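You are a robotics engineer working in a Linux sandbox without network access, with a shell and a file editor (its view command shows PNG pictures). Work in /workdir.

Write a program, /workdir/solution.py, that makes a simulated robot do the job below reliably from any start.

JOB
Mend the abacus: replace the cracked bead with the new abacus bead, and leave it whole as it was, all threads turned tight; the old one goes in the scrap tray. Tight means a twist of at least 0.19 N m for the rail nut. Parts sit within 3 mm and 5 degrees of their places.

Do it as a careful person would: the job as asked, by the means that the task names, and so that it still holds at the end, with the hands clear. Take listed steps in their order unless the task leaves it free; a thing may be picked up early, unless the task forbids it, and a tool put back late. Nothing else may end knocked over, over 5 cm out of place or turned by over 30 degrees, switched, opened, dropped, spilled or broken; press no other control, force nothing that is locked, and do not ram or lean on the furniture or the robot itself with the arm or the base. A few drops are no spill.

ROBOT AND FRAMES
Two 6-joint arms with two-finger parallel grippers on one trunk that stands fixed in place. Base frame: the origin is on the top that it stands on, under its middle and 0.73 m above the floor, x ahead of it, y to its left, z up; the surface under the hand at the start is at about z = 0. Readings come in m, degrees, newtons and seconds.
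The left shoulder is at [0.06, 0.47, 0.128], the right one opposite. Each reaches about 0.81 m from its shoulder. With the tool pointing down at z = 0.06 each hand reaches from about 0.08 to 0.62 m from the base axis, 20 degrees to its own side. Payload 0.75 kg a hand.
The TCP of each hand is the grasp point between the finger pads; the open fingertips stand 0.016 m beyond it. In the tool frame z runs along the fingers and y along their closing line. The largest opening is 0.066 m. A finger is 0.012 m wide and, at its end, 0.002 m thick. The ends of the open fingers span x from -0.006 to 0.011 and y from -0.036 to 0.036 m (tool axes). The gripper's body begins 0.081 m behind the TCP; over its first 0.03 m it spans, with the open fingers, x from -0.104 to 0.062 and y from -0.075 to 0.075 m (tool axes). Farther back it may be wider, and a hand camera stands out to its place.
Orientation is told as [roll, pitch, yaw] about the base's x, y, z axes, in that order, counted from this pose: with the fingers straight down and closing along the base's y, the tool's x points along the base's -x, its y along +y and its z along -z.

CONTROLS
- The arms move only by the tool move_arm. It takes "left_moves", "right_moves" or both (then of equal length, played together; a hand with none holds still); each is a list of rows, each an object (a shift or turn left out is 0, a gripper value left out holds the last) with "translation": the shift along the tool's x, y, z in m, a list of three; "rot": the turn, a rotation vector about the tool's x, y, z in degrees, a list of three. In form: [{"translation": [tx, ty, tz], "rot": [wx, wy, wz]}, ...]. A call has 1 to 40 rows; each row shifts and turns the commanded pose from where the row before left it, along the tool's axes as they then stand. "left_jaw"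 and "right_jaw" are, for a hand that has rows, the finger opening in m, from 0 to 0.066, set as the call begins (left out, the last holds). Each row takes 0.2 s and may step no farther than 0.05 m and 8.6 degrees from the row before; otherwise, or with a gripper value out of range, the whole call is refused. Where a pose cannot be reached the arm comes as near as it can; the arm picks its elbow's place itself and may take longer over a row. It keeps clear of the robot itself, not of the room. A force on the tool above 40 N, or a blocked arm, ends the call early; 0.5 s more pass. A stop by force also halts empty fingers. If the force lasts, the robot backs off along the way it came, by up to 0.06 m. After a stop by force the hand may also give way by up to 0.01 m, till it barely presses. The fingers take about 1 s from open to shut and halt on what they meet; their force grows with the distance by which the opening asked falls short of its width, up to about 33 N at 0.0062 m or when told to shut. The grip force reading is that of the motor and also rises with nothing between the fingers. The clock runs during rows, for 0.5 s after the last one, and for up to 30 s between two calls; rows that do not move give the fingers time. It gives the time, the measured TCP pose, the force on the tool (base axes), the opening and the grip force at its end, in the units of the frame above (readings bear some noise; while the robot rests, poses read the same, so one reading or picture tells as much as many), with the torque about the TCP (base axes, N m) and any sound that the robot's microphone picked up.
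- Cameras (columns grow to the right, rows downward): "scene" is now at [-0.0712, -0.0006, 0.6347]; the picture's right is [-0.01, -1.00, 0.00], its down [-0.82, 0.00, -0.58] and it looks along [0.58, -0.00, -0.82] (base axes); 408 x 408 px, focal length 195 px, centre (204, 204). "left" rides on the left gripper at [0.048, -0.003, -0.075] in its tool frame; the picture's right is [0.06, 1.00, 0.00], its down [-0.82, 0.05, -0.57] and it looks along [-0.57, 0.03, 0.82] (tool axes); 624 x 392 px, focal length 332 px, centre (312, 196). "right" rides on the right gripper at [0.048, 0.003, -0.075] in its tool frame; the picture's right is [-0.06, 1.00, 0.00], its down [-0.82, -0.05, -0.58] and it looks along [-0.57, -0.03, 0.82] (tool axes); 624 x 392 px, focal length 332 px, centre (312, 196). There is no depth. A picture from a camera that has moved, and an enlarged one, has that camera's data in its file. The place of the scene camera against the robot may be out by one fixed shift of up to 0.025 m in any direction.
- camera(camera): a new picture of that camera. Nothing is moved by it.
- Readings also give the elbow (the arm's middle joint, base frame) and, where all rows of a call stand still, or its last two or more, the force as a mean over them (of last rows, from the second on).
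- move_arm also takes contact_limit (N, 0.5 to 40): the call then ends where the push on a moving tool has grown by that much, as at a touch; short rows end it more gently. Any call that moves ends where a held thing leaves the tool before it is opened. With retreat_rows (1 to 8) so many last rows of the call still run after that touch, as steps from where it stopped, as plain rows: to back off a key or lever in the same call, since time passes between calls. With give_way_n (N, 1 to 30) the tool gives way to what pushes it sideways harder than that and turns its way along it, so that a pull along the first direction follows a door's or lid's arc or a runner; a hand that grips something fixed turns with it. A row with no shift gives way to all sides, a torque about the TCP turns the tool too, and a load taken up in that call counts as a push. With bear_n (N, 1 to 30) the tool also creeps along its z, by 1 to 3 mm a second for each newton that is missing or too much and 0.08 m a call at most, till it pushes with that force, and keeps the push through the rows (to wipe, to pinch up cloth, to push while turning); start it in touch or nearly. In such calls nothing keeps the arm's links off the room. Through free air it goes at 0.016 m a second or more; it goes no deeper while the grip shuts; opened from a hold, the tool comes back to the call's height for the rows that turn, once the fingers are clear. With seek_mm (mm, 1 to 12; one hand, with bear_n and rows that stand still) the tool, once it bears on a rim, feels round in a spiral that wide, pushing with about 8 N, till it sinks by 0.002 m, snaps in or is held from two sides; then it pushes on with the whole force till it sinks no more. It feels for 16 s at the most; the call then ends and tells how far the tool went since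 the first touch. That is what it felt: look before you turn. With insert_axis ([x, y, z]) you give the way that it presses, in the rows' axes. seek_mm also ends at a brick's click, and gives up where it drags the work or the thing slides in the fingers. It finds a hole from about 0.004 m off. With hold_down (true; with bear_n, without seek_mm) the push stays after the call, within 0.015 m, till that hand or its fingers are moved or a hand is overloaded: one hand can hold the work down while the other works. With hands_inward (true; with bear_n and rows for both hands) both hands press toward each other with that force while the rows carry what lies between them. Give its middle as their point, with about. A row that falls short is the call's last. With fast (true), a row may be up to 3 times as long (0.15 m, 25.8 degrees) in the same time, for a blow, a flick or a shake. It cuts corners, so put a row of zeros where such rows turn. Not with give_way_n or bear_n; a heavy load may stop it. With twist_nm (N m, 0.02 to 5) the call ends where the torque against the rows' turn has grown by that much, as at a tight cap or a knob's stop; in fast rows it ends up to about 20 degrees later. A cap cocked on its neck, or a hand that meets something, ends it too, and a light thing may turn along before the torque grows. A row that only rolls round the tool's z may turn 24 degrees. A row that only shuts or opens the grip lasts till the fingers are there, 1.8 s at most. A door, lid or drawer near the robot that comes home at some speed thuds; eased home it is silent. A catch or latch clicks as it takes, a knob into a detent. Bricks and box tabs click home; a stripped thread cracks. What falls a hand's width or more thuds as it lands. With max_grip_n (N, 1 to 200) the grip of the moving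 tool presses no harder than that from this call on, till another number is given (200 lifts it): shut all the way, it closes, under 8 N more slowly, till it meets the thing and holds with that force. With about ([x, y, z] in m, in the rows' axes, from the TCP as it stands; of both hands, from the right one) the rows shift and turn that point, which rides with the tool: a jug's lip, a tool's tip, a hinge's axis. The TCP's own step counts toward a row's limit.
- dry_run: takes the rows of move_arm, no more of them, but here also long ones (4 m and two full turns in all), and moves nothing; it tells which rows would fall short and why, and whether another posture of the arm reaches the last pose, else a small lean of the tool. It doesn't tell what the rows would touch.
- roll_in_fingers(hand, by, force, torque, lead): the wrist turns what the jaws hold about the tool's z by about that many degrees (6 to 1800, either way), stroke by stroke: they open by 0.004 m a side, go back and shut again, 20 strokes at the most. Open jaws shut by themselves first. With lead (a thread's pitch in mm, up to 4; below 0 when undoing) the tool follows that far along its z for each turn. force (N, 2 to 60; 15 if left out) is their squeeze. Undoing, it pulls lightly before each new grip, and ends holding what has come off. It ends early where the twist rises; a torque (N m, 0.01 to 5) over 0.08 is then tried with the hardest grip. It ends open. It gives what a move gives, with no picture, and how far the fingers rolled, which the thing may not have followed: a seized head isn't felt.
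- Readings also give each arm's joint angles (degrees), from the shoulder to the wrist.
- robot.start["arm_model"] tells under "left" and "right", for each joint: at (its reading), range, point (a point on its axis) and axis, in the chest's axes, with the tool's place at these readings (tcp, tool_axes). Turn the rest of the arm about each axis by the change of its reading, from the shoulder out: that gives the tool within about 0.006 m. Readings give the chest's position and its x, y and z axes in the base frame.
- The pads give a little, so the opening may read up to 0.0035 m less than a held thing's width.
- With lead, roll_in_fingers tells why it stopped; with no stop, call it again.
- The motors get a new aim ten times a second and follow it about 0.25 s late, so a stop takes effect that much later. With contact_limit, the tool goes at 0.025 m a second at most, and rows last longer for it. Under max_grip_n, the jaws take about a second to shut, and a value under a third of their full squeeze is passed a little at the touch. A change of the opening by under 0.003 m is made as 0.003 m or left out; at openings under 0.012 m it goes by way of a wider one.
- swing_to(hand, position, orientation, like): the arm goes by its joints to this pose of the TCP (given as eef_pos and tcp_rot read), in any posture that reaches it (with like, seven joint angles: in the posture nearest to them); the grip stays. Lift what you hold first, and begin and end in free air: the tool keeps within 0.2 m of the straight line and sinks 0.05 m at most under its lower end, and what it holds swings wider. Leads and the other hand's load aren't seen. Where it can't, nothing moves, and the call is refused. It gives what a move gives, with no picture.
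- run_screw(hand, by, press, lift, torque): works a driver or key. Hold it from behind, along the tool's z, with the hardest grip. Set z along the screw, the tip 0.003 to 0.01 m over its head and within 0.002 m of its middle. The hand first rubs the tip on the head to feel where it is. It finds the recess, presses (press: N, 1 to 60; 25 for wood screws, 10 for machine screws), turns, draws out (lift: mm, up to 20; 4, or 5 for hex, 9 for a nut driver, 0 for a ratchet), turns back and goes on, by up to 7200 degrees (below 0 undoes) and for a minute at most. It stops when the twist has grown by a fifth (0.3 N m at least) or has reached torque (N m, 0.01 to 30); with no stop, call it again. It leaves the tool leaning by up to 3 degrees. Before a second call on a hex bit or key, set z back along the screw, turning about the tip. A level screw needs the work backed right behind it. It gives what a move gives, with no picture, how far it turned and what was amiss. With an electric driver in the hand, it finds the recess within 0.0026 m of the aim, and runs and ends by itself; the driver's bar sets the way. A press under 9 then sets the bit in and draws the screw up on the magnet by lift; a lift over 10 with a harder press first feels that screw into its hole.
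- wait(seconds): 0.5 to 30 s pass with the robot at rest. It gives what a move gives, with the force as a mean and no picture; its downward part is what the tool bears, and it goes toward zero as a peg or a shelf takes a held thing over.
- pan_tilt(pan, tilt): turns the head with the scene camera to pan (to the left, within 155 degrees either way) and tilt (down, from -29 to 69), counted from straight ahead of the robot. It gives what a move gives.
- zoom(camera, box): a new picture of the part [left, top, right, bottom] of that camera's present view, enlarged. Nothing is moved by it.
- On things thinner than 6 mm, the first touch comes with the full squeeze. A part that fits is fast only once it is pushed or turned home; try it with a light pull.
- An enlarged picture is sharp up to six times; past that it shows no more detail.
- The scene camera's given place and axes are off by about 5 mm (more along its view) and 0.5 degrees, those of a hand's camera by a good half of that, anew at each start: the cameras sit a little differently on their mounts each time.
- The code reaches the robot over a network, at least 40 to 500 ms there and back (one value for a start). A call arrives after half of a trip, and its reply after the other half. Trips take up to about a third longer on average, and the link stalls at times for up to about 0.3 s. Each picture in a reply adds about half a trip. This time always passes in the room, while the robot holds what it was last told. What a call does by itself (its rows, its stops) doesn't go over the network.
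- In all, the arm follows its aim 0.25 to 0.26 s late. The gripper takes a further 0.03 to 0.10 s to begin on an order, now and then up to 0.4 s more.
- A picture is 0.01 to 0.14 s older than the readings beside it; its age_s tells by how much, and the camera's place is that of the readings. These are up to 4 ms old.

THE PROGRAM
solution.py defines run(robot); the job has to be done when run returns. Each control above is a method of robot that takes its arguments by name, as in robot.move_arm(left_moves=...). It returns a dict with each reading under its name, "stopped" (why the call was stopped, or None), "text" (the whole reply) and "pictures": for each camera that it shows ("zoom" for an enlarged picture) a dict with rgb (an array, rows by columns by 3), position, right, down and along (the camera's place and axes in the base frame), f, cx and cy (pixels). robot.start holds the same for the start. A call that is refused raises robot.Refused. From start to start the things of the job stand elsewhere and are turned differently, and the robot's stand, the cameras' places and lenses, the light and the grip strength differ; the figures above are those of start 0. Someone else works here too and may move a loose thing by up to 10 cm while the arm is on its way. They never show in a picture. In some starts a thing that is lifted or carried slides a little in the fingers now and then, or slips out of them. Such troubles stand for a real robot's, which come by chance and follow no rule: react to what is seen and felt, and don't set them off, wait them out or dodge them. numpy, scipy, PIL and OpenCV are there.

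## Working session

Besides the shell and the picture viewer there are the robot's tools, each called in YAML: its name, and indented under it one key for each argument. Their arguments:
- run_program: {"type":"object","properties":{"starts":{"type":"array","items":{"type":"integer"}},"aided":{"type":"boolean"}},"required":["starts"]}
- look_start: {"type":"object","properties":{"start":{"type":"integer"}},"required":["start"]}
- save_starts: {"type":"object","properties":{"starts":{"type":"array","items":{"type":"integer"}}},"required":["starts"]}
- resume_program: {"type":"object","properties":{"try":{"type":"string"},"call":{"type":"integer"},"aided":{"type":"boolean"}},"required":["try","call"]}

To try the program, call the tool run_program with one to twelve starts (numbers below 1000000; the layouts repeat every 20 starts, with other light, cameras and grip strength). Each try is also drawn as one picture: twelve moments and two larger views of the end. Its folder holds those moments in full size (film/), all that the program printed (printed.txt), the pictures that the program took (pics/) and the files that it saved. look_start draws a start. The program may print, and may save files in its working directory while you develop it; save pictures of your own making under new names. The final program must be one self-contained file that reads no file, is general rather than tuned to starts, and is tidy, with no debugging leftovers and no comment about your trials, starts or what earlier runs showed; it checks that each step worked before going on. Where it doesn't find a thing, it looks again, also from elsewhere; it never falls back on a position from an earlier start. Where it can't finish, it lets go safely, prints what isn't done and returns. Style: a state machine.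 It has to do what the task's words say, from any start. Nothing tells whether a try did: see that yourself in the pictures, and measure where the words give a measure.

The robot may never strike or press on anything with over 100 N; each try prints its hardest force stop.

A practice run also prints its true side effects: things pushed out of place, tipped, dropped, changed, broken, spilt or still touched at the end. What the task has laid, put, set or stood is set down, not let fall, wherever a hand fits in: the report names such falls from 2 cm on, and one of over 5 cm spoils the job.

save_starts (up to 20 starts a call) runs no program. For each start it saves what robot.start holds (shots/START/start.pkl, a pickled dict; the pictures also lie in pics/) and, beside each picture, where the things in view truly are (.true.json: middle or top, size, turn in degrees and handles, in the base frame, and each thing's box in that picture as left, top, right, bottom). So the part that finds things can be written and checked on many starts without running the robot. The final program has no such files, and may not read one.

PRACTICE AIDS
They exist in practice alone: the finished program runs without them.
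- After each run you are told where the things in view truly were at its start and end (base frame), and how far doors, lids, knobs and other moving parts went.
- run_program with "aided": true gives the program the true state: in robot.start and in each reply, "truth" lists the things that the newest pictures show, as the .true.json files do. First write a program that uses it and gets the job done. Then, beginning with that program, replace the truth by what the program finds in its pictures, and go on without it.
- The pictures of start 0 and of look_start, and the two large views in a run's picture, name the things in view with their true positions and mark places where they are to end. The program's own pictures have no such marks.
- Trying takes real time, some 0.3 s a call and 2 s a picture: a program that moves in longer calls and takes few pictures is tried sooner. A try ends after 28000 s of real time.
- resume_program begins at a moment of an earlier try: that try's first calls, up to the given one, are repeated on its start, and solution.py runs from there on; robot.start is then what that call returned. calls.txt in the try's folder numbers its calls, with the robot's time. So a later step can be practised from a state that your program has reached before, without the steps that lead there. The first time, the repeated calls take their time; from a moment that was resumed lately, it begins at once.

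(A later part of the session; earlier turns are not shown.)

run_program:
  starts: [60,62,63,64,65,66,69,71,72,73,74,75]
  aided: true

```text
start 60: the program ran to its end; ended at 1602 s after 960 calls; force stops 1, the hardest at 42 N; side effects: soroban cracked was dropped, not set down; picture: runs/021_start60/film.png
truly, at the start (base frame, m): abacus bead middle [0.338, 0.168, 0.033], turned -90.0 degrees; abacus bead middle [0.338, 0.134, 0.033], turned -90.0 degrees; abacus bead middle [0.338, 0.1, 0.033], turned -90.0 degrees; abacus bead middle [0.338, 0.066, 0.033], turned -90.0 degrees; abacus bead middle [0.338, 0.032, 0.033], turned -90.0 degrees; abacus beam middle [0.338, 0.1, 0.059], turned -90.0 degrees; abacus bead middle [0.338, 0.168, 0.074], turned -90.0 degrees; abacus bead middle [0.338, 0.168, 0.091], turned -90.0 degrees; abacus bead middle [0.338, 0.168, 0.108], turned -90.0 degrees; abacus bead middle [0.338, 0.168, 0.125], turned -90.0 degrees; abacus bead middle [0.338, 0.134, 0.074], turned -90.0 degrees; abacus bead middle [0.338, 0.134, 0.091], turned -90.0 degrees; abacus bead middle [0.338, 0.134, 0.108], turned -90.0 degrees; abacus bead middle [0.338, 0.134, 0.125], turned -90.0 degrees; abacus bead middle [0.338, 0.1, 0.074], turned -90.0 degrees; abacus bead middle [0.196, -0.002, 0.009], turned 164.0 degrees
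truly, at the end (base frame, m): abacus bead middle [0.338, 0.101, 0.033], turned -91.0 degrees; abacus bead middle [0.337, 0.067, 0.033], turned -90.0 degrees; abacus bead middle [0.338, 0.033, 0.033], turned -90.0 degrees; abacus beam middle [0.338, 0.1, 0.059], turned -90.0 degrees; abacus bead middle [0.338, 0.168, 0.125], turned -90.0 degrees; abacus bead middle [0.338, 0.134, 0.125], turned -91.0 degrees; abacus bead middle [0.338, 0.1, 0.074], turned -91.0 degrees; abacus bead middle [0.338, 0.1, 0.091], turned -142.0 degrees; abacus bead middle [0.175, 0.437, 0.009], turned -113.0 degrees; abacus bead middle [0.067, 0.354, 0.011], turned -113.0 degrees; abacus bead middle [0.338, 0.066, 0.074], turned -90.0 degrees; abacus bead middle [0.338, 0.066, 0.091], turned -90.0 degrees; abacus bead middle [0.338, 0.066, 0.108], turned -90.0 degrees; abacus bead middle [0.338, 0.066, 0.125], turned -90.0 degrees; abacus bead middle [0.338, 0.033, 0.074], turned -91.0 degrees; abacus bead middle [0.338, 0.033, 0.091], turned -91.0 degrees
FAIL 584 the cracked bead lies out of reach
FAIL 1369 there were too many attempts with the bead
(self.robot.move_arm(**{self.hand + '_moves': rows[k:k + 40]}, **options))['stopped']
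             ~~~~~~~~~^^^^^^^^^^^^^^^^^^^^^^^^^^^^^^^^^^^^^^^^^^^^^^^^^^^^^^^^^^^^^^^^^^^^^^^^^^
  File "solution.py", line 1973, in g
    if after: after(self, r, *a, **k)
              ~~~~~^^^^^^^^^^^^^^^^^^
  File "solution.py", line 2002, in _read
    if _D['t'] > _D.get('cap', 1350): raise RuntimeError('time cap')
                                      ^^^^^^^^^^^^^^^^^^^^^^^^^^^^^^
RuntimeError: time cap

t 1602 drops 8 stops 5

start 62: the program ran to its end; ended at 1036 s after 603 calls; force stops 33, the hardest at 58 N; side effects: soroban frame was pushed out of place; soroban bead21 is still touched; soroban cracked was dropped, not set down; picture: runs/021_start62/film.png
truly, at the start (base frame, m): abacus bead middle [0.338, 0.168, 0.033], turned -90.0 degrees; abacus bead middle [0.338, 0.134, 0.033], turned -90.0 degrees; abacus bead middle [0.338, 0.1, 0.033], turned -90.0 degrees; abacus bead middle [0.338, 0.066, 0.033], turned -90.0 degrees; abacus bead middle [0.338, 0.032, 0.033], turned -90.0 degrees; abacus beam middle [0.338, 0.1, 0.059], turned -90.0 degrees; abacus bead middle [0.338, 0.168, 0.074], turned -90.0 degrees; abacus bead middle [0.338, 0.168, 0.091], turned -90.0 degrees; abacus bead middle [0.338, 0.168, 0.108], turned -90.0 degrees; abacus bead middle [0.338, 0.168, 0.125], turned -90.0 degrees; abacus bead middle [0.338, 0.134, 0.074], turned -90.0 degrees; abacus bead middle [0.338, 0.134, 0.091], turned -90.0 degrees; abacus bead middle [0.338, 0.134, 0.108], turned -90.0 degrees; abacus bead middle [0.338, 0.134, 0.125], turned -90.0 degrees; abacus bead middle [0.338, 0.1, 0.074], turned -90.0 degrees; abacus bead middle [0.141, 0.07, 0.009], turned -133.0 degrees
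truly, at the end (base frame, m): abacus bead middle [0.336, 0.1, 0.068], turned -88.0 degrees; abacus bead middle [0.337, 0.066, 0.062], turned -89.0 degrees; abacus bead middle [0.337, 0.033, 0.056], turned -89.0 degrees; abacus beam middle [0.336, 0.095, 0.094], turned -89.0 degrees; abacus bead middle [0.336, 0.15, 0.17], turned -87.0 degrees; abacus bead middle [0.336, 0.117, 0.165], turned -88.0 degrees; abacus bead middle [0.337, 0.092, 0.109], turned -90.0 degrees; abacus bead middle [0.22, 0.242, 0.017], turned -113.0 degrees; abacus bead middle [0.2, 0.16, 0.009], turned -91.0 degrees; abacus bead middle [0.337, 0.059, 0.103], turned -89.0 degrees; abacus bead middle [0.338, 0.056, 0.119], turned -88.0 degrees; abacus bead middle [0.338, 0.053, 0.136], turned -89.0 degrees; abacus bead middle [0.338, 0.05, 0.153], turned -89.0 degrees; abacus bead middle [0.338, 0.025, 0.097], turned -89.0 degrees; abacus bead middle [0.338, 0.022, 0.114], turned -89.0 degrees; abacus bead middle [0.339, 0.019, 0.13], turned -89.0 degrees
FAIL 303 the near rail nut was not found
FAIL 605 the cracked bead lies out of reach
FAIL 950 there were too many attempts with the new bead
FAIL 1021 the arms keep stopping (stopped in row 6 (left hand): the force on the tool passed its limit at 50 N (the readings are from after the stop); the commanded pose is now the measured one)
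FAIL 1026 the arms keep stopping (stopped in row 7 (left hand): the force on the tool passed its limit at 42 N (the readings are from after the stop); the commanded pose is now the measured one)
FAIL 1031 the arms keep stopping (stopped in row 6 (left hand): the force on the tool passed its limit at 47 N (the readings are from after the stop); the commanded pose is now the measured one)
Not done: there were too many attempts with the new bead; the new bead is not in its place; the bead is not in its place; the bead is not in its place; the rail is not in its place; the far rail nut is not in its place.
t 1036 drops 7 stops 33

start 63: the program ran to its end; ended at 1014 s after 599 calls; force stops 0; side effects: soroban bead23 on the floor; picture: runs/021_start63/film.png
truly, at the start (base frame, m): abacus beam middle [0.188, 0.15, 0.059], turned -90.0 degrees; abacus bead middle [0.188, 0.218, 0.091], turned -90.0 degrees; abacus bead middle [0.188, 0.218, 0.108], turned -90.0 degrees; abacus bead middle [0.188, 0.218, 0.125], turned -90.0 degrees; abacus bead middle [0.188, 0.184, 0.091], turned -90.0 degrees; abacus bead middle [0.188, 0.184, 0.108], turned -90.0 degrees; abacus bead middle [0.188, 0.184, 0.125], turned -90.0 degrees; abacus bead middle [0.264, 0.007, 0.009], turned 92.0 degrees; abacus bead middle [0.188, 0.15, 0.125], turned -90.0 degrees; abacus bead middle [0.188, 0.116, 0.125], turned -90.0 degrees; abacus bead middle [0.188, 0.082, 0.125], turned -90.0 degrees; abacus rail middle [0.188, 0.15, 0.156], turned -90.0 degrees; rail nut middle [0.188, 0.246, 0.17], turned -90.0 degrees; rail nut middle [0.188, 0.054, 0.17], turned -90.0 degrees; soroban scrap top [0.255, -0.092, 0.004], turned 166.0 degrees; leaflet middle [0.51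, 0.445, 0.133], turned -84.0 degrees
truly, at the end (base frame, m): abacus bead middle [0.188, 0.218, 0.033], turned -90.0 degrees; abacus bead middle [0.188, 0.184, 0.033], turned -90.0 degrees; abacus bead middle [0.188, 0.15, 0.033], turned -90.0 degrees; abacus bead middle [0.188, 0.116, 0.033], turned -90.0 degrees; abacus bead middle [0.188, 0.082, 0.033], turned -90.0 degrees; abacus beam middle [0.188, 0.15, 0.059], turned -90.0 degrees; abacus bead middle [0.188, 0.218, 0.074], turned -90.0 degrees; abacus bead middle [0.188, 0.218, 0.091], turned -90.0 degrees; abacus bead middle [0.188, 0.218, 0.108], turned -90.0 degrees; abacus bead middle [0.188, 0.218, 0.125], turned -90.0 degrees; abacus bead middle [0.188, 0.184, 0.074], turned -90.0 degrees; abacus bead middle [0.188, 0.184, 0.091], turned -90.0 degrees; abacus bead middle [0.188, 0.184, 0.108], turned -90.0 degrees; abacus bead middle [0.188, 0.184, 0.125], turned -90.0 degrees; abacus bead middle [0.188, 0.15, 0.074], turned -90.0 degrees; abacus bead middle [0.188, 0.15, 0.091], turned 172.0 degrees
FAIL 484 the far rail nut was not found
FAIL 630 the bead was not found
The abacus is mended, its nuts are tight, and the cracked bead is in the scrap tray.
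t 1014 drops 10 stops 1

start 64: the program ran to its end; ended at 463 s after 244 calls; force stops 0; side effects: none; picture: runs/021_start64/film.png
truly, at the start (base frame, m): abacus beam middle [0.288, 0.0, 0.059], turned -90.0 degrees; abacus bead middle [0.288, 0.068, 0.125], turned -90.0 degrees; abacus bead middle [0.288, 0.034, 0.125], turned -90.0 degrees; abacus bead middle [0.13, -0.023, 0.009], turned -77.0 degrees; abacus bead middle [0.288, 0.0, 0.108], turned -90.0 degrees; abacus bead middle [0.288, 0.0, 0.125], turned -90.0 degrees; abacus bead middle [0.288, -0.034, 0.125], turned -90.0 degrees; abacus bead middle [0.288, -0.068, 0.125], turned -90.0 degrees; abacus rail middle [0.288, 0.0, 0.156], turned -90.0 degrees; rail nut middle [0.288, 0.096, 0.17], turned -90.0 degrees; rail nut middle [0.288, -0.096, 0.17], turned -90.0 degrees; soroban scrap top [0.38, -0.186, 0.004], turned 13.0 degrees; abacus frame middle [0.288, 0.0, 0.091], turned -90.0 degrees; scrap tray middle [0.38, -0.186, 0.013], turned 13.0 degrees; leaflet middle [0.626, 0.297, 0.133], turned -85.0 degrees
truly, at the end (base frame, m): abacus bead middle [0.288, 0.069, 0.033], turned -90.0 degrees; abacus bead middle [0.288, 0.035, 0.033], turned -90.0 degrees; abacus bead middle [0.288, 0.0, 0.033], turned -90.0 degrees; abacus bead middle [0.288, -0.034, 0.033], turned -90.0 degrees; abacus bead middle [0.288, -0.068, 0.033], turned -90.0 degrees; abacus beam middle [0.288, 0.0, 0.059], turned -90.0 degrees; abacus bead middle [0.288, 0.068, 0.074], turned -90.0 degrees; abacus bead middle [0.288, 0.068, 0.091], turned -90.0 degrees; abacus bead middle [0.288, 0.068, 0.108], turned -90.0 degrees; abacus bead middle [0.288, 0.068, 0.125], turned -90.0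 degrees; abacus bead middle [0.288, 0.034, 0.074], turned -90.0 degrees; abacus bead middle [0.288, 0.034, 0.091], turned -90.0 degrees; abacus bead middle [0.288, 0.034, 0.108], turned -90.0 degrees; abacus bead middle [0.288, 0.035, 0.125], turned -90.0 degrees; abacus bead middle [0.288, 0.0, 0.074], turned -90.0 degrees; abacus bead middle [0.13, -0.023, 0.009], turned -77.0 degrees
FAIL 457 the rail was not found
Not done: the rail was not found; the new bead is not in its place; the rail is not in its place; the near rail nut is not in its place; the far rail nut is not in its place; the cracked bead is not in the scrap tray.
t 463 drops 3 stops 0

start 65: the program ran to its end; ended at 572 s after 319 calls; force stops 0; side effects: none; picture: runs/021_start65/film.png
truly, at the start (base frame, m): abacus bead middle [0.338, 0.218, 0.033], turned -90.0 degrees; abacus bead middle [0.338, 0.184, 0.033], turned -90.0 degrees; abacus bead middle [0.338, 0.15, 0.033], turned -90.0 degrees; abacus bead middle [0.338, 0.116, 0.033], turned -90.0 degrees; abacus bead middle [0.338, 0.082, 0.033], turned -90.0 degrees; abacus beam middle [0.338, 0.15, 0.059], turned -90.0 degrees; abacus bead middle [0.338, 0.218, 0.074], turned -90.0 degrees; abacus bead middle [0.338, 0.218, 0.091], turned -90.0 degrees; abacus bead middle [0.338, 0.218, 0.108], turned -90.0 degrees; abacus bead middle [0.338, 0.218, 0.125], turned -90.0 degrees; abacus bead middle [0.338, 0.184, 0.074], turned -90.0 degrees; abacus bead middle [0.338, 0.184, 0.091], turned -90.0 degrees; abacus bead middle [0.338, 0.184, 0.108], turned -90.0 degrees; abacus bead middle [0.338, 0.184, 0.125], turned -90.0 degrees; abacus bead middle [0.338, 0.15, 0.074], turned -90.0 degrees; abacus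 bead middle [0.248, 0.188, 0.009], turned -62.0 degrees
truly, at the end (base frame, m): abacus bead middle [0.337, 0.217, 0.033], turned -90.0 degrees; abacus bead middle [0.337, 0.183, 0.033], turned -90.0 degrees; abacus bead middle [0.337, 0.149, 0.033], turned -90.0 degrees; abacus bead middle [0.337, 0.115, 0.033], turned -90.0 degrees; abacus bead middle [0.338, 0.081, 0.033], turned -90.0 degrees; abacus beam middle [0.338, 0.149, 0.059], turned -90.0 degrees; abacus bead middle [0.337, 0.217, 0.074], turned -90.0 degrees; abacus bead middle [0.337, 0.217, 0.091], turned -90.0 degrees; abacus bead middle [0.337, 0.217, 0.108], turned -90.0 degrees; abacus bead middle [0.337, 0.217, 0.125], turned -90.0 degrees; abacus bead middle [0.338, 0.183, 0.074], turned -90.0 degrees; abacus bead middle [0.338, 0.183, 0.091], turned -90.0 degrees; abacus bead middle [0.338, 0.183, 0.108], turned -90.0 degrees; abacus bead middle [0.338, 0.183, 0.125], turned -90.0 degrees; abacus bead middle [0.337, 0.149, 0.074], turned -90.0 degrees; abacus bead middle [0.248, 0.188, 0.009], turned -62.0 degrees
FAIL 566 there were too many attempts with the bead
Not done: there were too many attempts with the bead; the new bead is not in its place; the rail is not in its place; the near rail nut is not in its place; the far rail nut is not in its place; the cracked bead is not in the scrap tray.
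t 572 drops 3 stops 0

start 66: the program ran to its end; ended at 1601 s after 875 calls; force stops 0; side effects: none; picture: runs/021_start66/film.png
truly, at the start (base frame, m): abacus beam middle [0.238, 0.1, 0.059], turned -90.0 degrees; abacus bead middle [0.238, 0.168, 0.125], turned -90.0 degrees; abacus bead middle [0.238, 0.134, 0.125], turned -90.0 degrees; abacus bead middle [0.328, 0.257, 0.009], turned 106.0 degrees; abacus bead middle [0.238, 0.1, 0.125], turned -90.0 degrees; abacus bead middle [0.238, 0.066, 0.125], turned -90.0 degrees; abacus bead middle [0.238, 0.032, 0.125], turned -90.0 degrees; abacus rail middle [0.238, 0.1, 0.156], turned -90.0 degrees; rail nut middle [0.238, 0.196, 0.17], turned -90.0 degrees; rail nut middle [0.238, 0.004, 0.17], turned -90.0 degrees; soroban scrap top [0.274, -0.142, 0.004], turned -155.0 degrees; leaflet middle [0.499, 0.278, 0.133], turned -98.0 degrees; abacus frame middle [0.238, 0.1, 0.091], turned -90.0 degrees; polish tin middle [0.588, -0.42, 0.013], turned -90.0 degrees
truly, at the end (base frame, m): abacus bead middle [0.238, 0.168, 0.033], turned -90.0 degrees; abacus bead middle [0.238, 0.134, 0.033], turned -90.0 degrees; abacus bead middle [0.238, 0.1, 0.033], turned -90.0 degrees; abacus bead middle [0.238, 0.065, 0.033], turned -90.0 degrees; abacus bead middle [0.238, 0.031, 0.033], turned -90.0 degrees; abacus beam middle [0.238, 0.1, 0.059], turned -90.0 degrees; abacus bead middle [0.238, 0.168, 0.074], turned -90.0 degrees; abacus bead middle [0.238, 0.168, 0.091], turned -90.0 degrees; abacus bead middle [0.238, 0.168, 0.108], turned -90.0 degrees; abacus bead middle [0.238, 0.168, 0.125], turned -90.0 degrees; abacus bead middle [0.238, 0.134, 0.074], turned -91.0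 degrees; abacus bead middle [0.238, 0.134, 0.091], turned -91.0 degrees; abacus bead middle [0.238, 0.133, 0.108], turned -91.0 degrees; abacus bead middle [0.238, 0.133, 0.125], turned -91.0 degrees; abacus bead middle [0.238, 0.1, 0.074], turned -90.0 degrees; abacus bead middle [0.328, 0.257, 0.009], turned 106.0 degrees
^^^^^^^^^^^^^^^^
                                  like=np.insert(np.degrees(aim), 2, 0).tolist()))
                                  ^^^^^^^^^^^^^^^^^^^^^^^^^^^^^^^^^^^^^^^^^^^^^^^^
  File "solution.py", line 1973, in g
    if after: after(self, r, *a, **k)
              ~~~~~^^^^^^^^^^^^^^^^^^
  File "solution.py", line 2002, in _read
    if _D['t'] > _D.get('cap', 1350): raise RuntimeError('time cap')
                                      ^^^^^^^^^^^^^^^^^^^^^^^^^^^^^^
RuntimeError: time cap

t 1601 drops 3 stops 24

start 69: the program ran to its end; ended at 485 s after 264 calls; force stops 0; side effects: none; picture: runs/021_start69/film.png
truly, at the start (base frame, m): abacus beam middle [0.288, 0.0, 0.059], turned -90.0 degrees; abacus bead middle [0.288, 0.068, 0.125], turned -90.0 degrees; abacus bead middle [0.288, 0.034, 0.125], turned -90.0 degrees; abacus bead middle [0.37, -0.146, 0.009], turned 126.0 degrees; abacus bead middle [0.288, 0.0, 0.125], turned -90.0 degrees; abacus bead middle [0.288, -0.034, 0.125], turned -90.0 degrees; abacus bead middle [0.288, -0.068, 0.125], turned -90.0 degrees; abacus rail middle [0.288, 0.0, 0.156], turned -90.0 degrees; rail nut middle [0.288, 0.096, 0.17], turned -90.0 degrees; rail nut middle [0.288, -0.096, 0.17], turned -90.0 degrees; soroban scrap top [0.283, -0.28, 0.004], turned -73.0 degrees; abacus frame middle [0.288, 0.0, 0.091], turned -90.0 degrees; scrap tray middle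 [0.283, -0.28, 0.013], turned -73.0 degrees; leaflet middle [0.488, 0.373, 0.133], turned -100.0 degrees
truly, at the end (base frame, m): abacus bead middle [0.288, 0.068, 0.033], turned -90.0 degrees; abacus bead middle [0.288, 0.034, 0.033], turned -90.0 degrees; abacus bead middle [0.288, 0.0, 0.033], turned -90.0 degrees; abacus bead middle [0.288, -0.034, 0.033], turned -90.0 degrees; abacus bead middle [0.288, -0.068, 0.033], turned -90.0 degrees; abacus beam middle [0.288, 0.0, 0.059], turned -90.0 degrees; abacus bead middle [0.288, 0.068, 0.074], turned -90.0 degrees; abacus bead middle [0.288, 0.068, 0.091], turned -90.0 degrees; abacus bead middle [0.288, 0.068, 0.108], turned -90.0 degrees; abacus bead middle [0.288, 0.068, 0.125], turned -90.0 degrees; abacus bead middle [0.288, 0.034, 0.074], turned -90.0 degrees; abacus bead middle [0.288, 0.034, 0.091], turned -90.0 degrees; abacus bead middle [0.288, 0.034, 0.108], turned -90.0 degrees; abacus bead middle [0.288, 0.034, 0.125], turned -90.0 degrees; abacus bead middle [0.288, 0.0, 0.074], turned -90.0 degrees; abacus bead middle [0.37, -0.146, 0.009], turned 126.0 degrees
FAIL 479 the rail was not found
Not done: the rail was not found; the new bead is not in its place; the rail is not in its place; the near rail nut is not in its place; the far rail nut is not in its place; the cracked bead is not in the scrap tray.
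t 485 drops 3 stops 0

start 71: the program ran to its end; ended at 946 s after 561 calls; force stops 0; side effects: none; picture: runs/021_start71/film.png
truly, at the start (base frame, m): abacus beam middle [0.288, 0.1, 0.059], turned -90.0 degrees; abacus bead middle [0.192, 0.119, 0.009], turned -20.0 degrees; abacus rail middle [0.288, 0.1, 0.156], turned -90.0 degrees; rail nut middle [0.288, 0.196, 0.17], turned -90.0 degrees; rail nut middle [0.288, 0.004, 0.17], turned -90.0 degrees; soroban scrap top [0.26, -0.124, 0.004], turned -112.0 degrees; abacus frame middle [0.288, 0.1, 0.091], turned -90.0 degrees; scrap tray middle [0.26, -0.124, 0.013], turned -112.0 degrees; leaflet middle [0.618, 0.276, 0.133], turned -97.0 degrees
truly, at the end (base frame, m): abacus bead middle [0.288, 0.1, 0.033], turned -90.0 degrees; abacus bead middle [0.288, 0.066, 0.033], turned -90.0 degrees; abacus bead middle [0.288, 0.032, 0.033], turned -90.0 degrees; abacus beam middle [0.288, 0.1, 0.059], turned -90.0 degrees; abacus bead middle [0.288, 0.168, 0.125], turned -90.0 degrees; abacus bead middle [0.288, 0.134, 0.125], turned -90.0 degrees; abacus bead middle [0.288, 0.1, 0.074], turned -90.0 degrees; abacus bead middle [0.288, 0.1, 0.091], turned 59.0 degrees; abacus bead middle [0.288, 0.1, 0.108], turned -98.0 degrees; abacus bead middle [0.288, 0.1, 0.125], turned -70.0 degrees; abacus bead middle [0.288, 0.066, 0.074], turned -90.0 degrees; abacus bead middle [0.288, 0.066, 0.091], turned -90.0 degrees; abacus bead middle [0.288, 0.066, 0.108], turned -90.0 degrees; abacus bead middle [0.288, 0.066, 0.125], turned -90.0 degrees; abacus bead middle [0.288, 0.032, 0.074], turned -90.0 degrees; abacus bead middle [0.288, 0.032, 0.091], turned -90.0 degrees
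FAIL 942 the rail was not found
Not done: the rail was not found; the rail is not in its place; the near rail nut is not in its place; the far rail nut is not in its place.
t 946 drops 10 stops 1

start 72: the program ran to its end; ended at 605 s after 350 calls; force stops 0; side effects: none; picture: runs/021_start72/film.png
truly, at the start (base frame, m): abacus beam middle [0.238, 0.05, 0.059], turned -90.0 degrees; abacus bead middle [0.14, -0.198, 0.009], turned -6.0 degrees; abacus rail middle [0.238, 0.05, 0.156], turned -90.0 degrees; rail nut middle [0.238, 0.146, 0.17], turned -90.0 degrees; rail nut middle [0.238, -0.046, 0.17], turned -90.0 degrees; soroban scrap top [0.302, -0.162, 0.004], turned -74.0 degrees; scrap tray middle [0.302, -0.162, 0.013], turned -74.0 degrees; abacus frame middle [0.238, 0.05, 0.091], turned -90.0 degrees; leaflet middle [0.546, 0.211, 0.133], turned -87.0 degrees
truly, at the end (base frame, m): abacus bead middle [0.238, 0.118, 0.033], turned -90.0 degrees; abacus bead middle [0.238, 0.084, 0.033], turned -90.0 degrees; abacus bead middle [0.238, 0.05, 0.033], turned -90.0 degrees; abacus bead middle [0.238, 0.016, 0.033], turned -90.0 degrees; abacus bead middle [0.238, -0.018, 0.033], turned -90.0 degrees; abacus beam middle [0.238, 0.05, 0.059], turned -90.0 degrees; abacus bead middle [0.238, 0.118, 0.074], turned -90.0 degrees; abacus bead middle [0.238, 0.118, 0.091], turned -90.0 degrees; abacus bead middle [0.238, 0.118, 0.108], turned -90.0 degrees; abacus bead middle [0.238, 0.118, 0.125], turned -90.0 degrees; abacus bead middle [0.238, 0.084, 0.074], turned -90.0 degrees; abacus bead middle [0.238, 0.084, 0.091], turned -90.0 degrees; abacus bead middle [0.238, 0.084, 0.108], turned -90.0 degrees;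 abacus bead middle [0.238, 0.084, 0.125], turned -90.0 degrees; abacus bead middle [0.238, 0.05, 0.074], turned -90.0 degrees; abacus bead middle [0.238, 0.049, 0.091], turned -114.0 degrees
FAIL 540 the bead lies out of reach
FAIL 595 the bead lies out of reach
FAIL 600 the rail lies out of reach
Not done: the rail lies out of reach; the rail is not in its place; the near rail nut is not in its place; the far rail nut is not in its place.
t 605 drops 8 stops 0

start 73: the program ran to its end; ended at 849 s after 493 calls; force stops 0; side effects: none; picture: runs/021_start73/film.png
truly, at the start (base frame, m): abacus bead middle [0.288, 0.218, 0.033], turned -90.0 degrees; abacus bead middle [0.288, 0.184, 0.033], turned -90.0 degrees; abacus bead middle [0.288, 0.15, 0.033], turned -90.0 degrees; abacus bead middle [0.288, 0.116, 0.033], turned -90.0 degrees; abacus bead middle [0.288, 0.082, 0.033], turned -90.0 degrees; abacus beam middle [0.288, 0.15, 0.059], turned -90.0 degrees; abacus bead middle [0.288, 0.218, 0.074], turned -90.0 degrees; abacus bead middle [0.288, 0.218, 0.091], turned -90.0 degrees; abacus bead middle [0.288, 0.218, 0.108], turned -90.0 degrees; abacus bead middle [0.288, 0.218, 0.125], turned -90.0 degrees; abacus bead middle [0.288, 0.184, 0.074], turned -90.0 degrees; abacus bead middle [0.288, 0.184, 0.091], turned -90.0 degrees; abacus bead middle [0.288, 0.184, 0.108], turned -90.0 degrees; abacus bead middle [0.288, 0.184, 0.125], turned -90.0 degrees; abacus bead middle [0.288, 0.15, 0.074], turned -90.0 degrees; abacus bead middle [0.265, -0.086, 0.009], turned -96.0 degrees
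truly, at the end (base frame, m): abacus bead middle [0.288, 0.082, 0.033], turned -90.0 degrees; abacus beam middle [0.288, 0.15, 0.059], turned -90.0 degrees; abacus bead middle [0.288, 0.218, 0.125], turned -90.0 degrees; abacus bead middle [0.288, 0.184, 0.125], turned -90.0 degrees; abacus bead middle [0.218, 0.163, 0.009], turned 24.0 degrees; abacus bead middle [0.288, 0.15, 0.108], turned -110.0 degrees; abacus bead middle [0.288, 0.116, 0.125], turned -90.0 degrees; abacus bead middle [0.288, 0.082, 0.074], turned -90.0 degrees; abacus bead middle [0.288, 0.082, 0.091], turned -90.0 degrees; abacus bead middle [0.288, 0.082, 0.108], turned -90.0 degrees; abacus bead middle [0.288, 0.082, 0.125], turned -90.0 degrees; abacus rail middle [0.172, 0.127, 0.015], turned -120.0 degrees; rail nut middle [0.23, 0.405, 0.008], turned -131.0 degrees; cracked bead middle [0.373, -0.179, 0.013], turned -172.0 degrees; soroban scrap top [0.366, -0.189, 0.004], turned -96.0 degrees; leaflet middle [0.487, 0.451, 0.133], turned -80.0 degrees
FAIL 578 the bead lies out of reach
FAIL 843 the rail was not found
Not done: the rail was not found; the rail is not in its place; the near rail nut is not in its place; the far rail nut is not in its place.
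t 849 drops 10 stops 0

start 74: the program ran to its end; ended at 1179 s after 693 calls; force stops 1, the hardest at 61 N; side effects: soroban cracked was dropped, not set down; picture: runs/021_start74/film.png
truly, at the start (base frame, m): abacus beam middle [0.188, 0.1, 0.059], turned -90.0 degrees; abacus bead middle [0.188, 0.168, 0.125], turned -90.0 degrees; abacus bead middle [0.188, 0.134, 0.125], turned -90.0 degrees; abacus bead middle [0.099, -0.097, 0.009], turned 170.0 degrees; abacus bead middle [0.188, 0.1, 0.125], turned -90.0 degrees; abacus bead middle [0.188, 0.066, 0.125], turned -90.0 degrees; abacus rail middle [0.188, 0.1, 0.156], turned -90.0 degrees; rail nut middle [0.188, 0.196, 0.17], turned -90.0 degrees; rail nut middle [0.188, 0.004, 0.17], turned -90.0 degrees; soroban scrap top [0.333, -0.089, 0.004], turned -105.0 degrees; leaflet middle [0.482, 0.408, 0.133], turned -80.0 degrees; abacus frame middle [0.188, 0.1, 0.091], turned -90.0 degrees; polish tin middle [0.538, -0.42, 0.013], turned -90.0 degrees; scrap tray middle [0.333, -0.089, 0.013], turned -105.0 degrees
truly, at the end (base frame, m): abacus bead middle [0.187, 0.167, 0.033], turned -90.0 degrees; abacus bead middle [0.187, 0.133, 0.033], turned -90.0 degrees; abacus bead middle [0.187, 0.099, 0.033], turned -90.0 degrees; abacus bead middle [0.187, 0.065, 0.033], turned -90.0 degrees; abacus bead middle [0.187, 0.031, 0.033], turned -90.0 degrees; abacus beam middle [0.187, 0.099, 0.059], turned -90.0 degrees; abacus bead middle [0.187, 0.167, 0.074], turned -90.0 degrees; abacus bead middle [0.188, 0.167, 0.125], turned -91.0 degrees; abacus bead middle [0.187, 0.133, 0.074], turned -90.0 degrees; abacus bead middle [0.187, 0.133, 0.091], turned -90.0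 degrees; abacus bead middle [0.187, 0.133, 0.108], turned -90.0 degrees; abacus bead middle [0.187, 0.133, 0.125], turned -90.0 degrees; abacus bead middle [0.187, 0.099, 0.074], turned -90.0 degrees; abacus bead middle [0.187, 0.099, 0.091], turned 85.0 degrees; abacus bead middle [0.34, 0.505, 0.011], turned 73.0 degrees; abacus bead middle [0.188, 0.1, 0.108], turned -18.0 degrees
FAIL 473 the cracked bead lies out of reach
FAIL 852 the bead was not found
The abacus is mended, its nuts are tight, and the cracked bead is in the scrap tray.
t 1179 drops 12 stops 2

start 75: the program ran to its end; ended at 1183 s after 884 calls; force stops 19, the hardest at 47 N; side effects: soroban cracked was dropped, not set down; picture: runs/021_start75/film.png
truly, at the start (base frame, m): abacus bead middle [0.338, 0.1, 0.033], turned -90.0 degrees; abacus bead middle [0.338, 0.066, 0.033], turned -90.0 degrees; abacus bead middle [0.338, 0.032, 0.033], turned -90.0 degrees; abacus beam middle [0.338, 0.1, 0.059], turned -90.0 degrees; abacus bead middle [0.338, 0.168, 0.074], turned -90.0 degrees; abacus bead middle [0.338, 0.168, 0.091], turned -90.0 degrees; abacus bead middle [0.338, 0.168, 0.108], turned -90.0 degrees; abacus bead middle [0.338, 0.168, 0.125], turned -90.0 degrees; abacus bead middle [0.338, 0.134, 0.074], turned -90.0 degrees; abacus bead middle [0.338, 0.134, 0.091], turned -90.0 degrees; abacus bead middle [0.338, 0.134, 0.108], turned -90.0 degrees; abacus bead middle [0.338, 0.134, 0.125], turned -90.0 degrees; abacus bead middle [0.338, 0.1, 0.074], turned -90.0 degrees; abacus bead middle [0.39, -0.054, 0.009], turned 89.0 degrees; abacus bead middle [0.338, 0.1, 0.108], turned -90.0 degrees; abacus bead middle [0.338, 0.1, 0.125],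 turned -90.0 degrees
truly, at the end (base frame, m): abacus bead middle [0.338, 0.1, 0.033], turned -91.0 degrees; abacus bead middle [0.338, 0.066, 0.033], turned -90.0 degrees; abacus bead middle [0.338, 0.032, 0.033], turned -90.0 degrees; abacus beam middle [0.338, 0.1, 0.059], turned -90.0 degrees; abacus bead middle [0.338, 0.168, 0.125], turned -90.0 degrees; abacus bead middle [0.338, 0.134, 0.125], turned -90.0 degrees; abacus bead middle [0.338, 0.1, 0.074], turned -91.0 degrees; abacus bead middle [0.338, 0.1, 0.091], turned -35.0 degrees; abacus bead middle [0.338, 0.1, 0.108], turned 112.0 degrees; abacus bead middle [0.338, 0.1, 0.125], turned -56.0 degrees; abacus bead middle [0.338, 0.066, 0.074], turned -90.0 degrees; abacus bead middle [0.338, 0.066, 0.091], turned -90.0 degrees; abacus bead middle [0.338, 0.066, 0.108], turned -90.0 degrees; abacus bead middle [0.338, 0.066, 0.125], turned -90.0 degrees; abacus bead middle [0.338, 0.032, 0.074], turned -90.0 degrees; abacus bead middle [0.338, 0.032, 0.091], turned -90.0 degrees
FAIL 521 the cracked bead lies out of reach
FAIL 825 the near rail nut lies out of reach
FAIL 1179 there were too many attempts with the far rail nut
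The abacus is mended, its nuts are tight, and the cracked bead is in the scrap tray.
t 1183 drops 11 stops 20
```

```bash
cd /workdir && for s in 60 62 63 64 65 66 69 71 72 73 74 75; do echo "== $s"; grep -E "DROP|FAIL" runs/021_start$s/log.txt | cut -c1-170; done; cat st.sh lg.sh
```

```text
== 60
 139.4 DROP near rail nut 4 15 [328. 264. 196.] abacus axes [-161.   -6.  196.]
 395.5 DROP far rail nut 6 19 [255.  85. 198.] abacus axes [ 15. -80. 198.]
 419.8 DROP rail 0 17 [334. 102. 185.] abacus axes [ -1.  -1. 185.]
 492.3 DROP bead 6 19 [290. 210. 195.] abacus axes [-108.  -45.  195.]
 529.4 DROP bead 3 19 [326. 126. 194.] abacus axes [-25.  -8. 194.]
 557.0 DROP cracked bead 9 19 [239. -73. 202.] abacus axes [175. -94. 202.]
 583.9 FAIL the cracked bead lies out of reach ('lying', array([ 122.97, -464.69,    0.  ]), 0)
 608.2 DROP new bead 11 17 [267.  47. 197.] abacus axes [ 57. -70. 197.]
 722.3 DROP bead 16 21 [260. 321.  96.] abacus axes [-218.  -76.   96.]
1369.3 FAIL there were too many attempts with the bead ('lying', array([175.63, 439.98,   0.  ]), np.float64(0.0019273353659335379))
== 62
 167.1 DROP near rail nut 10 16 [321. 321. 171.] abacus axes [-221.  -10.  171.]
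 303.1 FAIL the near rail nut was not found ('lost', array([323.65, 319.64, 119.06]), np.float64(0.007725877493956882))
 440.5 DROP far rail nut 0 16 [335.   1. 187.] abacus axes [101.   1. 187.]
 473.3 DROP rail 9 16 [472. 110. 193.] abacus axes [ -6. 140. 193.]
 506.8 DROP bead 10 16 [195. 161. 171.] abacus axes [ -61. -137.  171.]
 538.8 DROP bead 14 18 [437. 257. 118.] abacus axes [-153.  106.  118.]
 566.9 DROP cracked bead 0 19 [334. 100. 171.] abacus axes [  1.   1. 171.]
 605.2 FAIL the cracked bead lies out of reach ('lying', array([  1.05, 430.44,   0.  ]), 0)
 626.2 DROP new bead 0 12 [136.  70.  42.] abacus axes [  29. -197.   42.]
 949.6 FAIL there were too many attempts with the new bead ('hand', array([212.12, 238.07,   0.  ]), np.float64(0.003545417350699813))
1021.0 FAIL the arms keep stopping (stopped in row 6 (left hand): the force on the tool passed its limit at 50 N (the readings are from after the stop); the commanded pos
1026.2 FAIL the arms keep stopping (stopped in row 7 (left hand): the force on the tool passed its limit at 42 N (the readings are from after the stop); the commanded pos
1031.1 FAIL the arms keep stopping (stopped in row 6 (left hand): the force on the tool passed its limit at 47 N (the readings are from after the stop); the commanded pos
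== 63
 135.1 DROP near rail nut 2 16 [191. 244. 199.] abacus axes [-96.  -1. 199.]
 320.3 DROP far rail nut 2 16 [191.  55. 196.] abacus axes [ 94.  -1. 196.]
 483.7 FAIL the far rail nut was not found ('lost', array([239.55,  82.33, 197.85]), np.float64(0.026746047961263727))
 498.8 DROP rail 4 16 [244. 148. 198.] abacus axes [  1.  53. 198.]
 521.1 DROP bead 0 16 [190. 152. 170.] abacus axes [ -4.  -1. 170.]
 629.9 FAIL the bead was not found ('lost', array([188.84, 152.71, 171.22]), np.float64(0.025851315372337584))
 645.0 DROP bead 10 16 [325. 143. 173.] abacus axes [  7. 134. 173.]
 671.9 DROP cracked bead 8 18 [233.  -7. 198.] abacus axes [157.  41. 198.]
 732.2 DROP new bead 2 20 [270.   9.  88.] abacus axes [141.  78.  88.]
 812.4 DROP bead 13 18 [228. 137. 198.] abacus axes [ 12.  37. 198.]
 910.5 DROP rail 0 20 [405. 144.  37.] abacus axes [  6. 214.  37.]
 965.7 DROP near rail nut 0 32 [275. 335.  41.] abacus axes [-186.   84.   41.]
== 64
 145.9 DROP near rail nut 13 16 [ 177. -159.   92.] abacus axes [-161.  108.   92.]
 284.2 DROP far rail nut 12 16 [275. 226. 114.] abacus axes [223.  10. 114.]
 312.2 DROP rail 0 19 [286.   4. 187.] abacus axes [  1.  -0. 187.]
 456.8 FAIL the rail was not found ('lost', array([286.13,   5.04, 188.51]), np.float64(-0.02612364849173723))
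== 65
 126.3 DROP near rail nut 9 15 [320. 369. 170.] abacus axes [-216.   -8.  170.]
 250.3 DROP far rail nut 4 16 [380.  76. 199.] abacus axes [ 78.  54. 199.]
 273.7 DROP rail 0 17 [328. 153. 186.] abacus axes [  0.   2. 186.]
 566.2 FAIL there were too many attempts with the bead ('abacus', False, 0)
== 66
 130.8 DROP near rail nut 1 16 [238. 196. 196.] abacus axes [-98.  -1. 196.]
 344.3 DROP far rail nut 15 24 [311. 383. 201.] abacus axes [-283.   74.  201.]
 373.8 DROP rail 0 17 [239. 101. 184.] abacus axes [ -1.   2. 184.]
== 69
 141.3 DROP near rail nut 9 16 [226. 223. 195.] abacus axes [-220.  -58.  195.]
 279.1 DROP far rail nut 8 16 [ 179. -162.  197.] abacus axes [ 163. -102.  197.]
 310.9 DROP rail 0 18 [282.   2. 185.] abacus axes [ -1.   0. 185.]
 479.3 FAIL the rail was not found ('lost', array([281.73,   1.25, 180.84]), np.float64(0.01482753543083602))
== 71
 128.9 DROP near rail nut 1 16 [283. 198. 198.] abacus axes [-96.  -2. 198.]
 331.9 DROP far rail nut 3 22 [314.  20. 193.] abacus axes [ 82.  30. 193.]
 359.0 DROP rail 15 18 [147. 224.  92.] abacus axes [-123. -137.   92.]
 383.0 DROP bead 0 16 [285. 101. 170.] abacus axes [  1.   0. 170.]
 443.8 DROP bead 2 17 [283. 103. 196.] abacus axes [ -1.  -1. 196.]
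 502.3 DROP cracked bead 1 18 [283. 101. 195.] abacus axes [  1.  -2. 195.]
 561.7 DROP new bead 0 24 [191. 122.  42.] abacus axes [-21. -94.  42.]
 621.6 DROP bead 3 17 [405. 207. 120.] abacus axes [-105.  121.  120.]
 677.4 DROP bead 11 16 [333.  83. 196.] abacus axes [ 19.  48. 196.]
 799.5 DROP rail 4 11 [172. 194.  80.] abacus axes [ -93. -112.   80.]
 941.8 FAIL the rail was not found ('lost', array([163.19, 181.02,   0.  ]), 0)
== 72
 134.6 DROP near rail nut 6 16 [246. 246. 199.] abacus axes [-195.   -3.  199.]
 271.9 DROP far rail nut 10 16 [ 211. -194.  172.] abacus axes [241. -25. 172.]
 303.5 DROP rail 3 19 [229.  69. 198.] abacus axes [-21. -12. 198.]
 339.4 DROP bead 5 18 [194. 115. 197.] abacus axes [-66. -48. 197.]
 369.9 DROP bead 4 18 [210.  93. 199.] abacus axes [-45. -32. 199.]
 402.5 DROP cracked bead 10 17 [390. -49. 199.] abacus axes [ 94. 151. 199.]
 491.7 DROP new bead 31 38 [311. 240. 139.] abacus axes [-194.   66.  139.]
 540.5 FAIL the bead lies out of reach ('lying', array([210.1 ,  94.33,   6.91]), np.float64(-1.3024705766125132e-05))
 570.3 DROP bead 23 32 [375. -22. 199.] abacus axes [ 67. 135. 199.]
 594.9 FAIL the bead lies out of reach ('lying', array([210.14,  94.27,   6.44]), np.float64(-9.996159643631864e-05))
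 600.4 FAIL the rail lies out of reach ('lying', array([ 49.35, 148.89,   0.  ]), np.float64(0.0015552176643895694))
== 73
 136.7 DROP near rail nut 0 24 [296. 246. 193.] abacus axes [-96.  -2. 193.]
 262.4 DROP far rail nut 6 24 [265.  86. 196.] abacus axes [ 63. -36. 196.]
 284.2 DROP rail 3 16 [272. 152. 199.] abacus axes [ -4. -27. 199.]
 311.3 DROP bead 13 17 [452. 129. 119.] abacus axes [ 22. 153. 119.]
 343.2 DROP bead 9 16 [421.  63. 202.] abacus axes [ 87. 120. 202.]
 377.9 DROP cracked bead 10 19 [210. -46. 202.] abacus axes [193. -93. 202.]
 459.5 DROP new bead 0 25 [273. -91.  38.] abacus axes [238. -24.  38.]
 565.8 DROP bead 21 40 [261. 124. 196.] abacus axes [ 22. -35. 196.]
 578.5 FAIL the bead lies out of reach ('lying', array([225.34, 159.17,   0.  ]), np.float64(-6.88743400043034e-05))
 600.8 DROP bead 1 17 [449. 126.  62.] abacus axes [ 21. 153.  62.]
 658.6 DROP rail 3 16 [163. 134. 123.] abacus axes [  11. -133.  123.]
 842.7 FAIL the rail was not found ('lost', array([ 572.05, -542.14,    0.  ]), 0)
== 74
 141.0 DROP near rail nut 4 24 [210. 186. 196.] abacus axes [-87.  22. 196.]
 288.5 DROP far rail nut 14 18 [341. 113. 120.] abacus axes [-14. 154. 120.]
 315.5 DROP rail 8 24 [281.  92. 196.] abacus axes [  7.  94. 196.]
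 342.9 DROP bead 13 18 [374.  97. 146.] abacus axes [  2. 187. 146.]
 373.5 DROP bead 8 20 [226. 234. 196.] abacus axes [-135.   39.  196.]
 404.6 DROP cracked bead 0 20 [187. 100. 172.] abacus axes [ -1.  -0. 172.]
 473.2 FAIL the cracked bead lies out of reach ('lying', array([406.29, 381.35,   0.  ]), np.float64(0.7034775259298702))
 515.6 DROP new bead 21 25 [409.  30. 105.] abacus axes [ 71. 220. 105.]
 593.1 DROP bead 21 29 [229. 309. 171.] abacus axes [-209.   42.  171.]
 851.6 FAIL the bead was not found ('lost', array([227.76, 304.21, 120.73]), np.float64(3.5461107617593674e-05))
 886.5 DROP bead 10 17 [284. 126. 201.] abacus axes [-25.  95. 201.]
 967.0 DROP rail 11 32 [311.  75. 102.] abacus axes [ 25. 122. 102.]
1044.7 DROP near rail nut 23 29 [257. 458. 106.] abacus axes [-359.   72.  106.]
1131.8 DROP far rail nut 8 13 [338. 125.  42.] abacus axes [-26. 149.  42.]
== 75
 144.1 DROP near rail nut 4 16 [326. 246. 199.] abacus axes [-143.  -21.  199.]
 353.8 DROP far rail nut 0 19 [347.   5. 183.] abacus axes [ 97.   1. 183.]
 385.7 DROP rail 0 16 [345. 104. 185.] abacus axes [ -1.  -1. 185.]
 440.3 DROP bead 9 19 [162. 167. 199.] abacus axes [ -64. -184.  199.]
 472.6 DROP bead 13 20 [272. 306. 197.] abacus axes [-203.  -73.  197.]
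 502.8 DROP cracked bead 5 19 [302.  28. 199.] abacus axes [ 75. -43. 199.]
 521.0 FAIL the cracked bead lies out of reach ('lying', array([237.32, 111.39,   0.  ]), np.float64(0.7302546482609062))
 560.1 DROP new bead 21 32 [235.  -7. 193.] abacus axes [ 107. -100.  193.]
 620.7 DROP bead 1 24 [271. 302.  72.] abacus axes [-203.  -72.   72.]
 683.5 DROP bead 12 18 [292. 303. 101.] abacus axes [-204.  -51.  101.]
 786.8 DROP rail 5 10 [248. 134. 105.] abacus axes [-34. -91. 105.]
 824.9 FAIL the near rail nut lies out of reach ('lying', array([405.25, 205.92,   0.  ]), np.float64(-3.1409237948097783))
 855.4 DROP far rail nut 27 30 [162.  -1.  89.] abacus axes [ 103. -175.   89.]
1178.8 FAIL there were too many attempts with the far rail nut ('lying', array([199.18, 161.39,   0.  ]), np.float64(-0.0005153332661335494))
#!/bin/sh
# ./st.sh run [from] : compact state sequence
grep -E "^ *[0-9.]+ ([A-Z_]+ |   STOP)" runs/$1/log.txt | awk -v f=${2:-0} '$1>=f' | sed -E 's/ rail nut/N/; s/ left/ L/; s/ right/ R/; s/^ *([0-9]+)\.[0-9] +/\1 /' | cut -c1-70 | awk '{k=$0; sub(/^[0-9]+ /,"",k); if(k==p){n++}else{if(n)printf "(x%d) ",n+1; n=0; printf "| %s ",$0}; p=k} END{if(n)printf "(x%d)",n+1; print ""}'
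#!/bin/sh
awk -v a=$2 -v b=$3 '$1>=a && $1<=b' runs/$1/log.txt | grep -v "  fit \|  like " | cut -c1-${4:-150}
```

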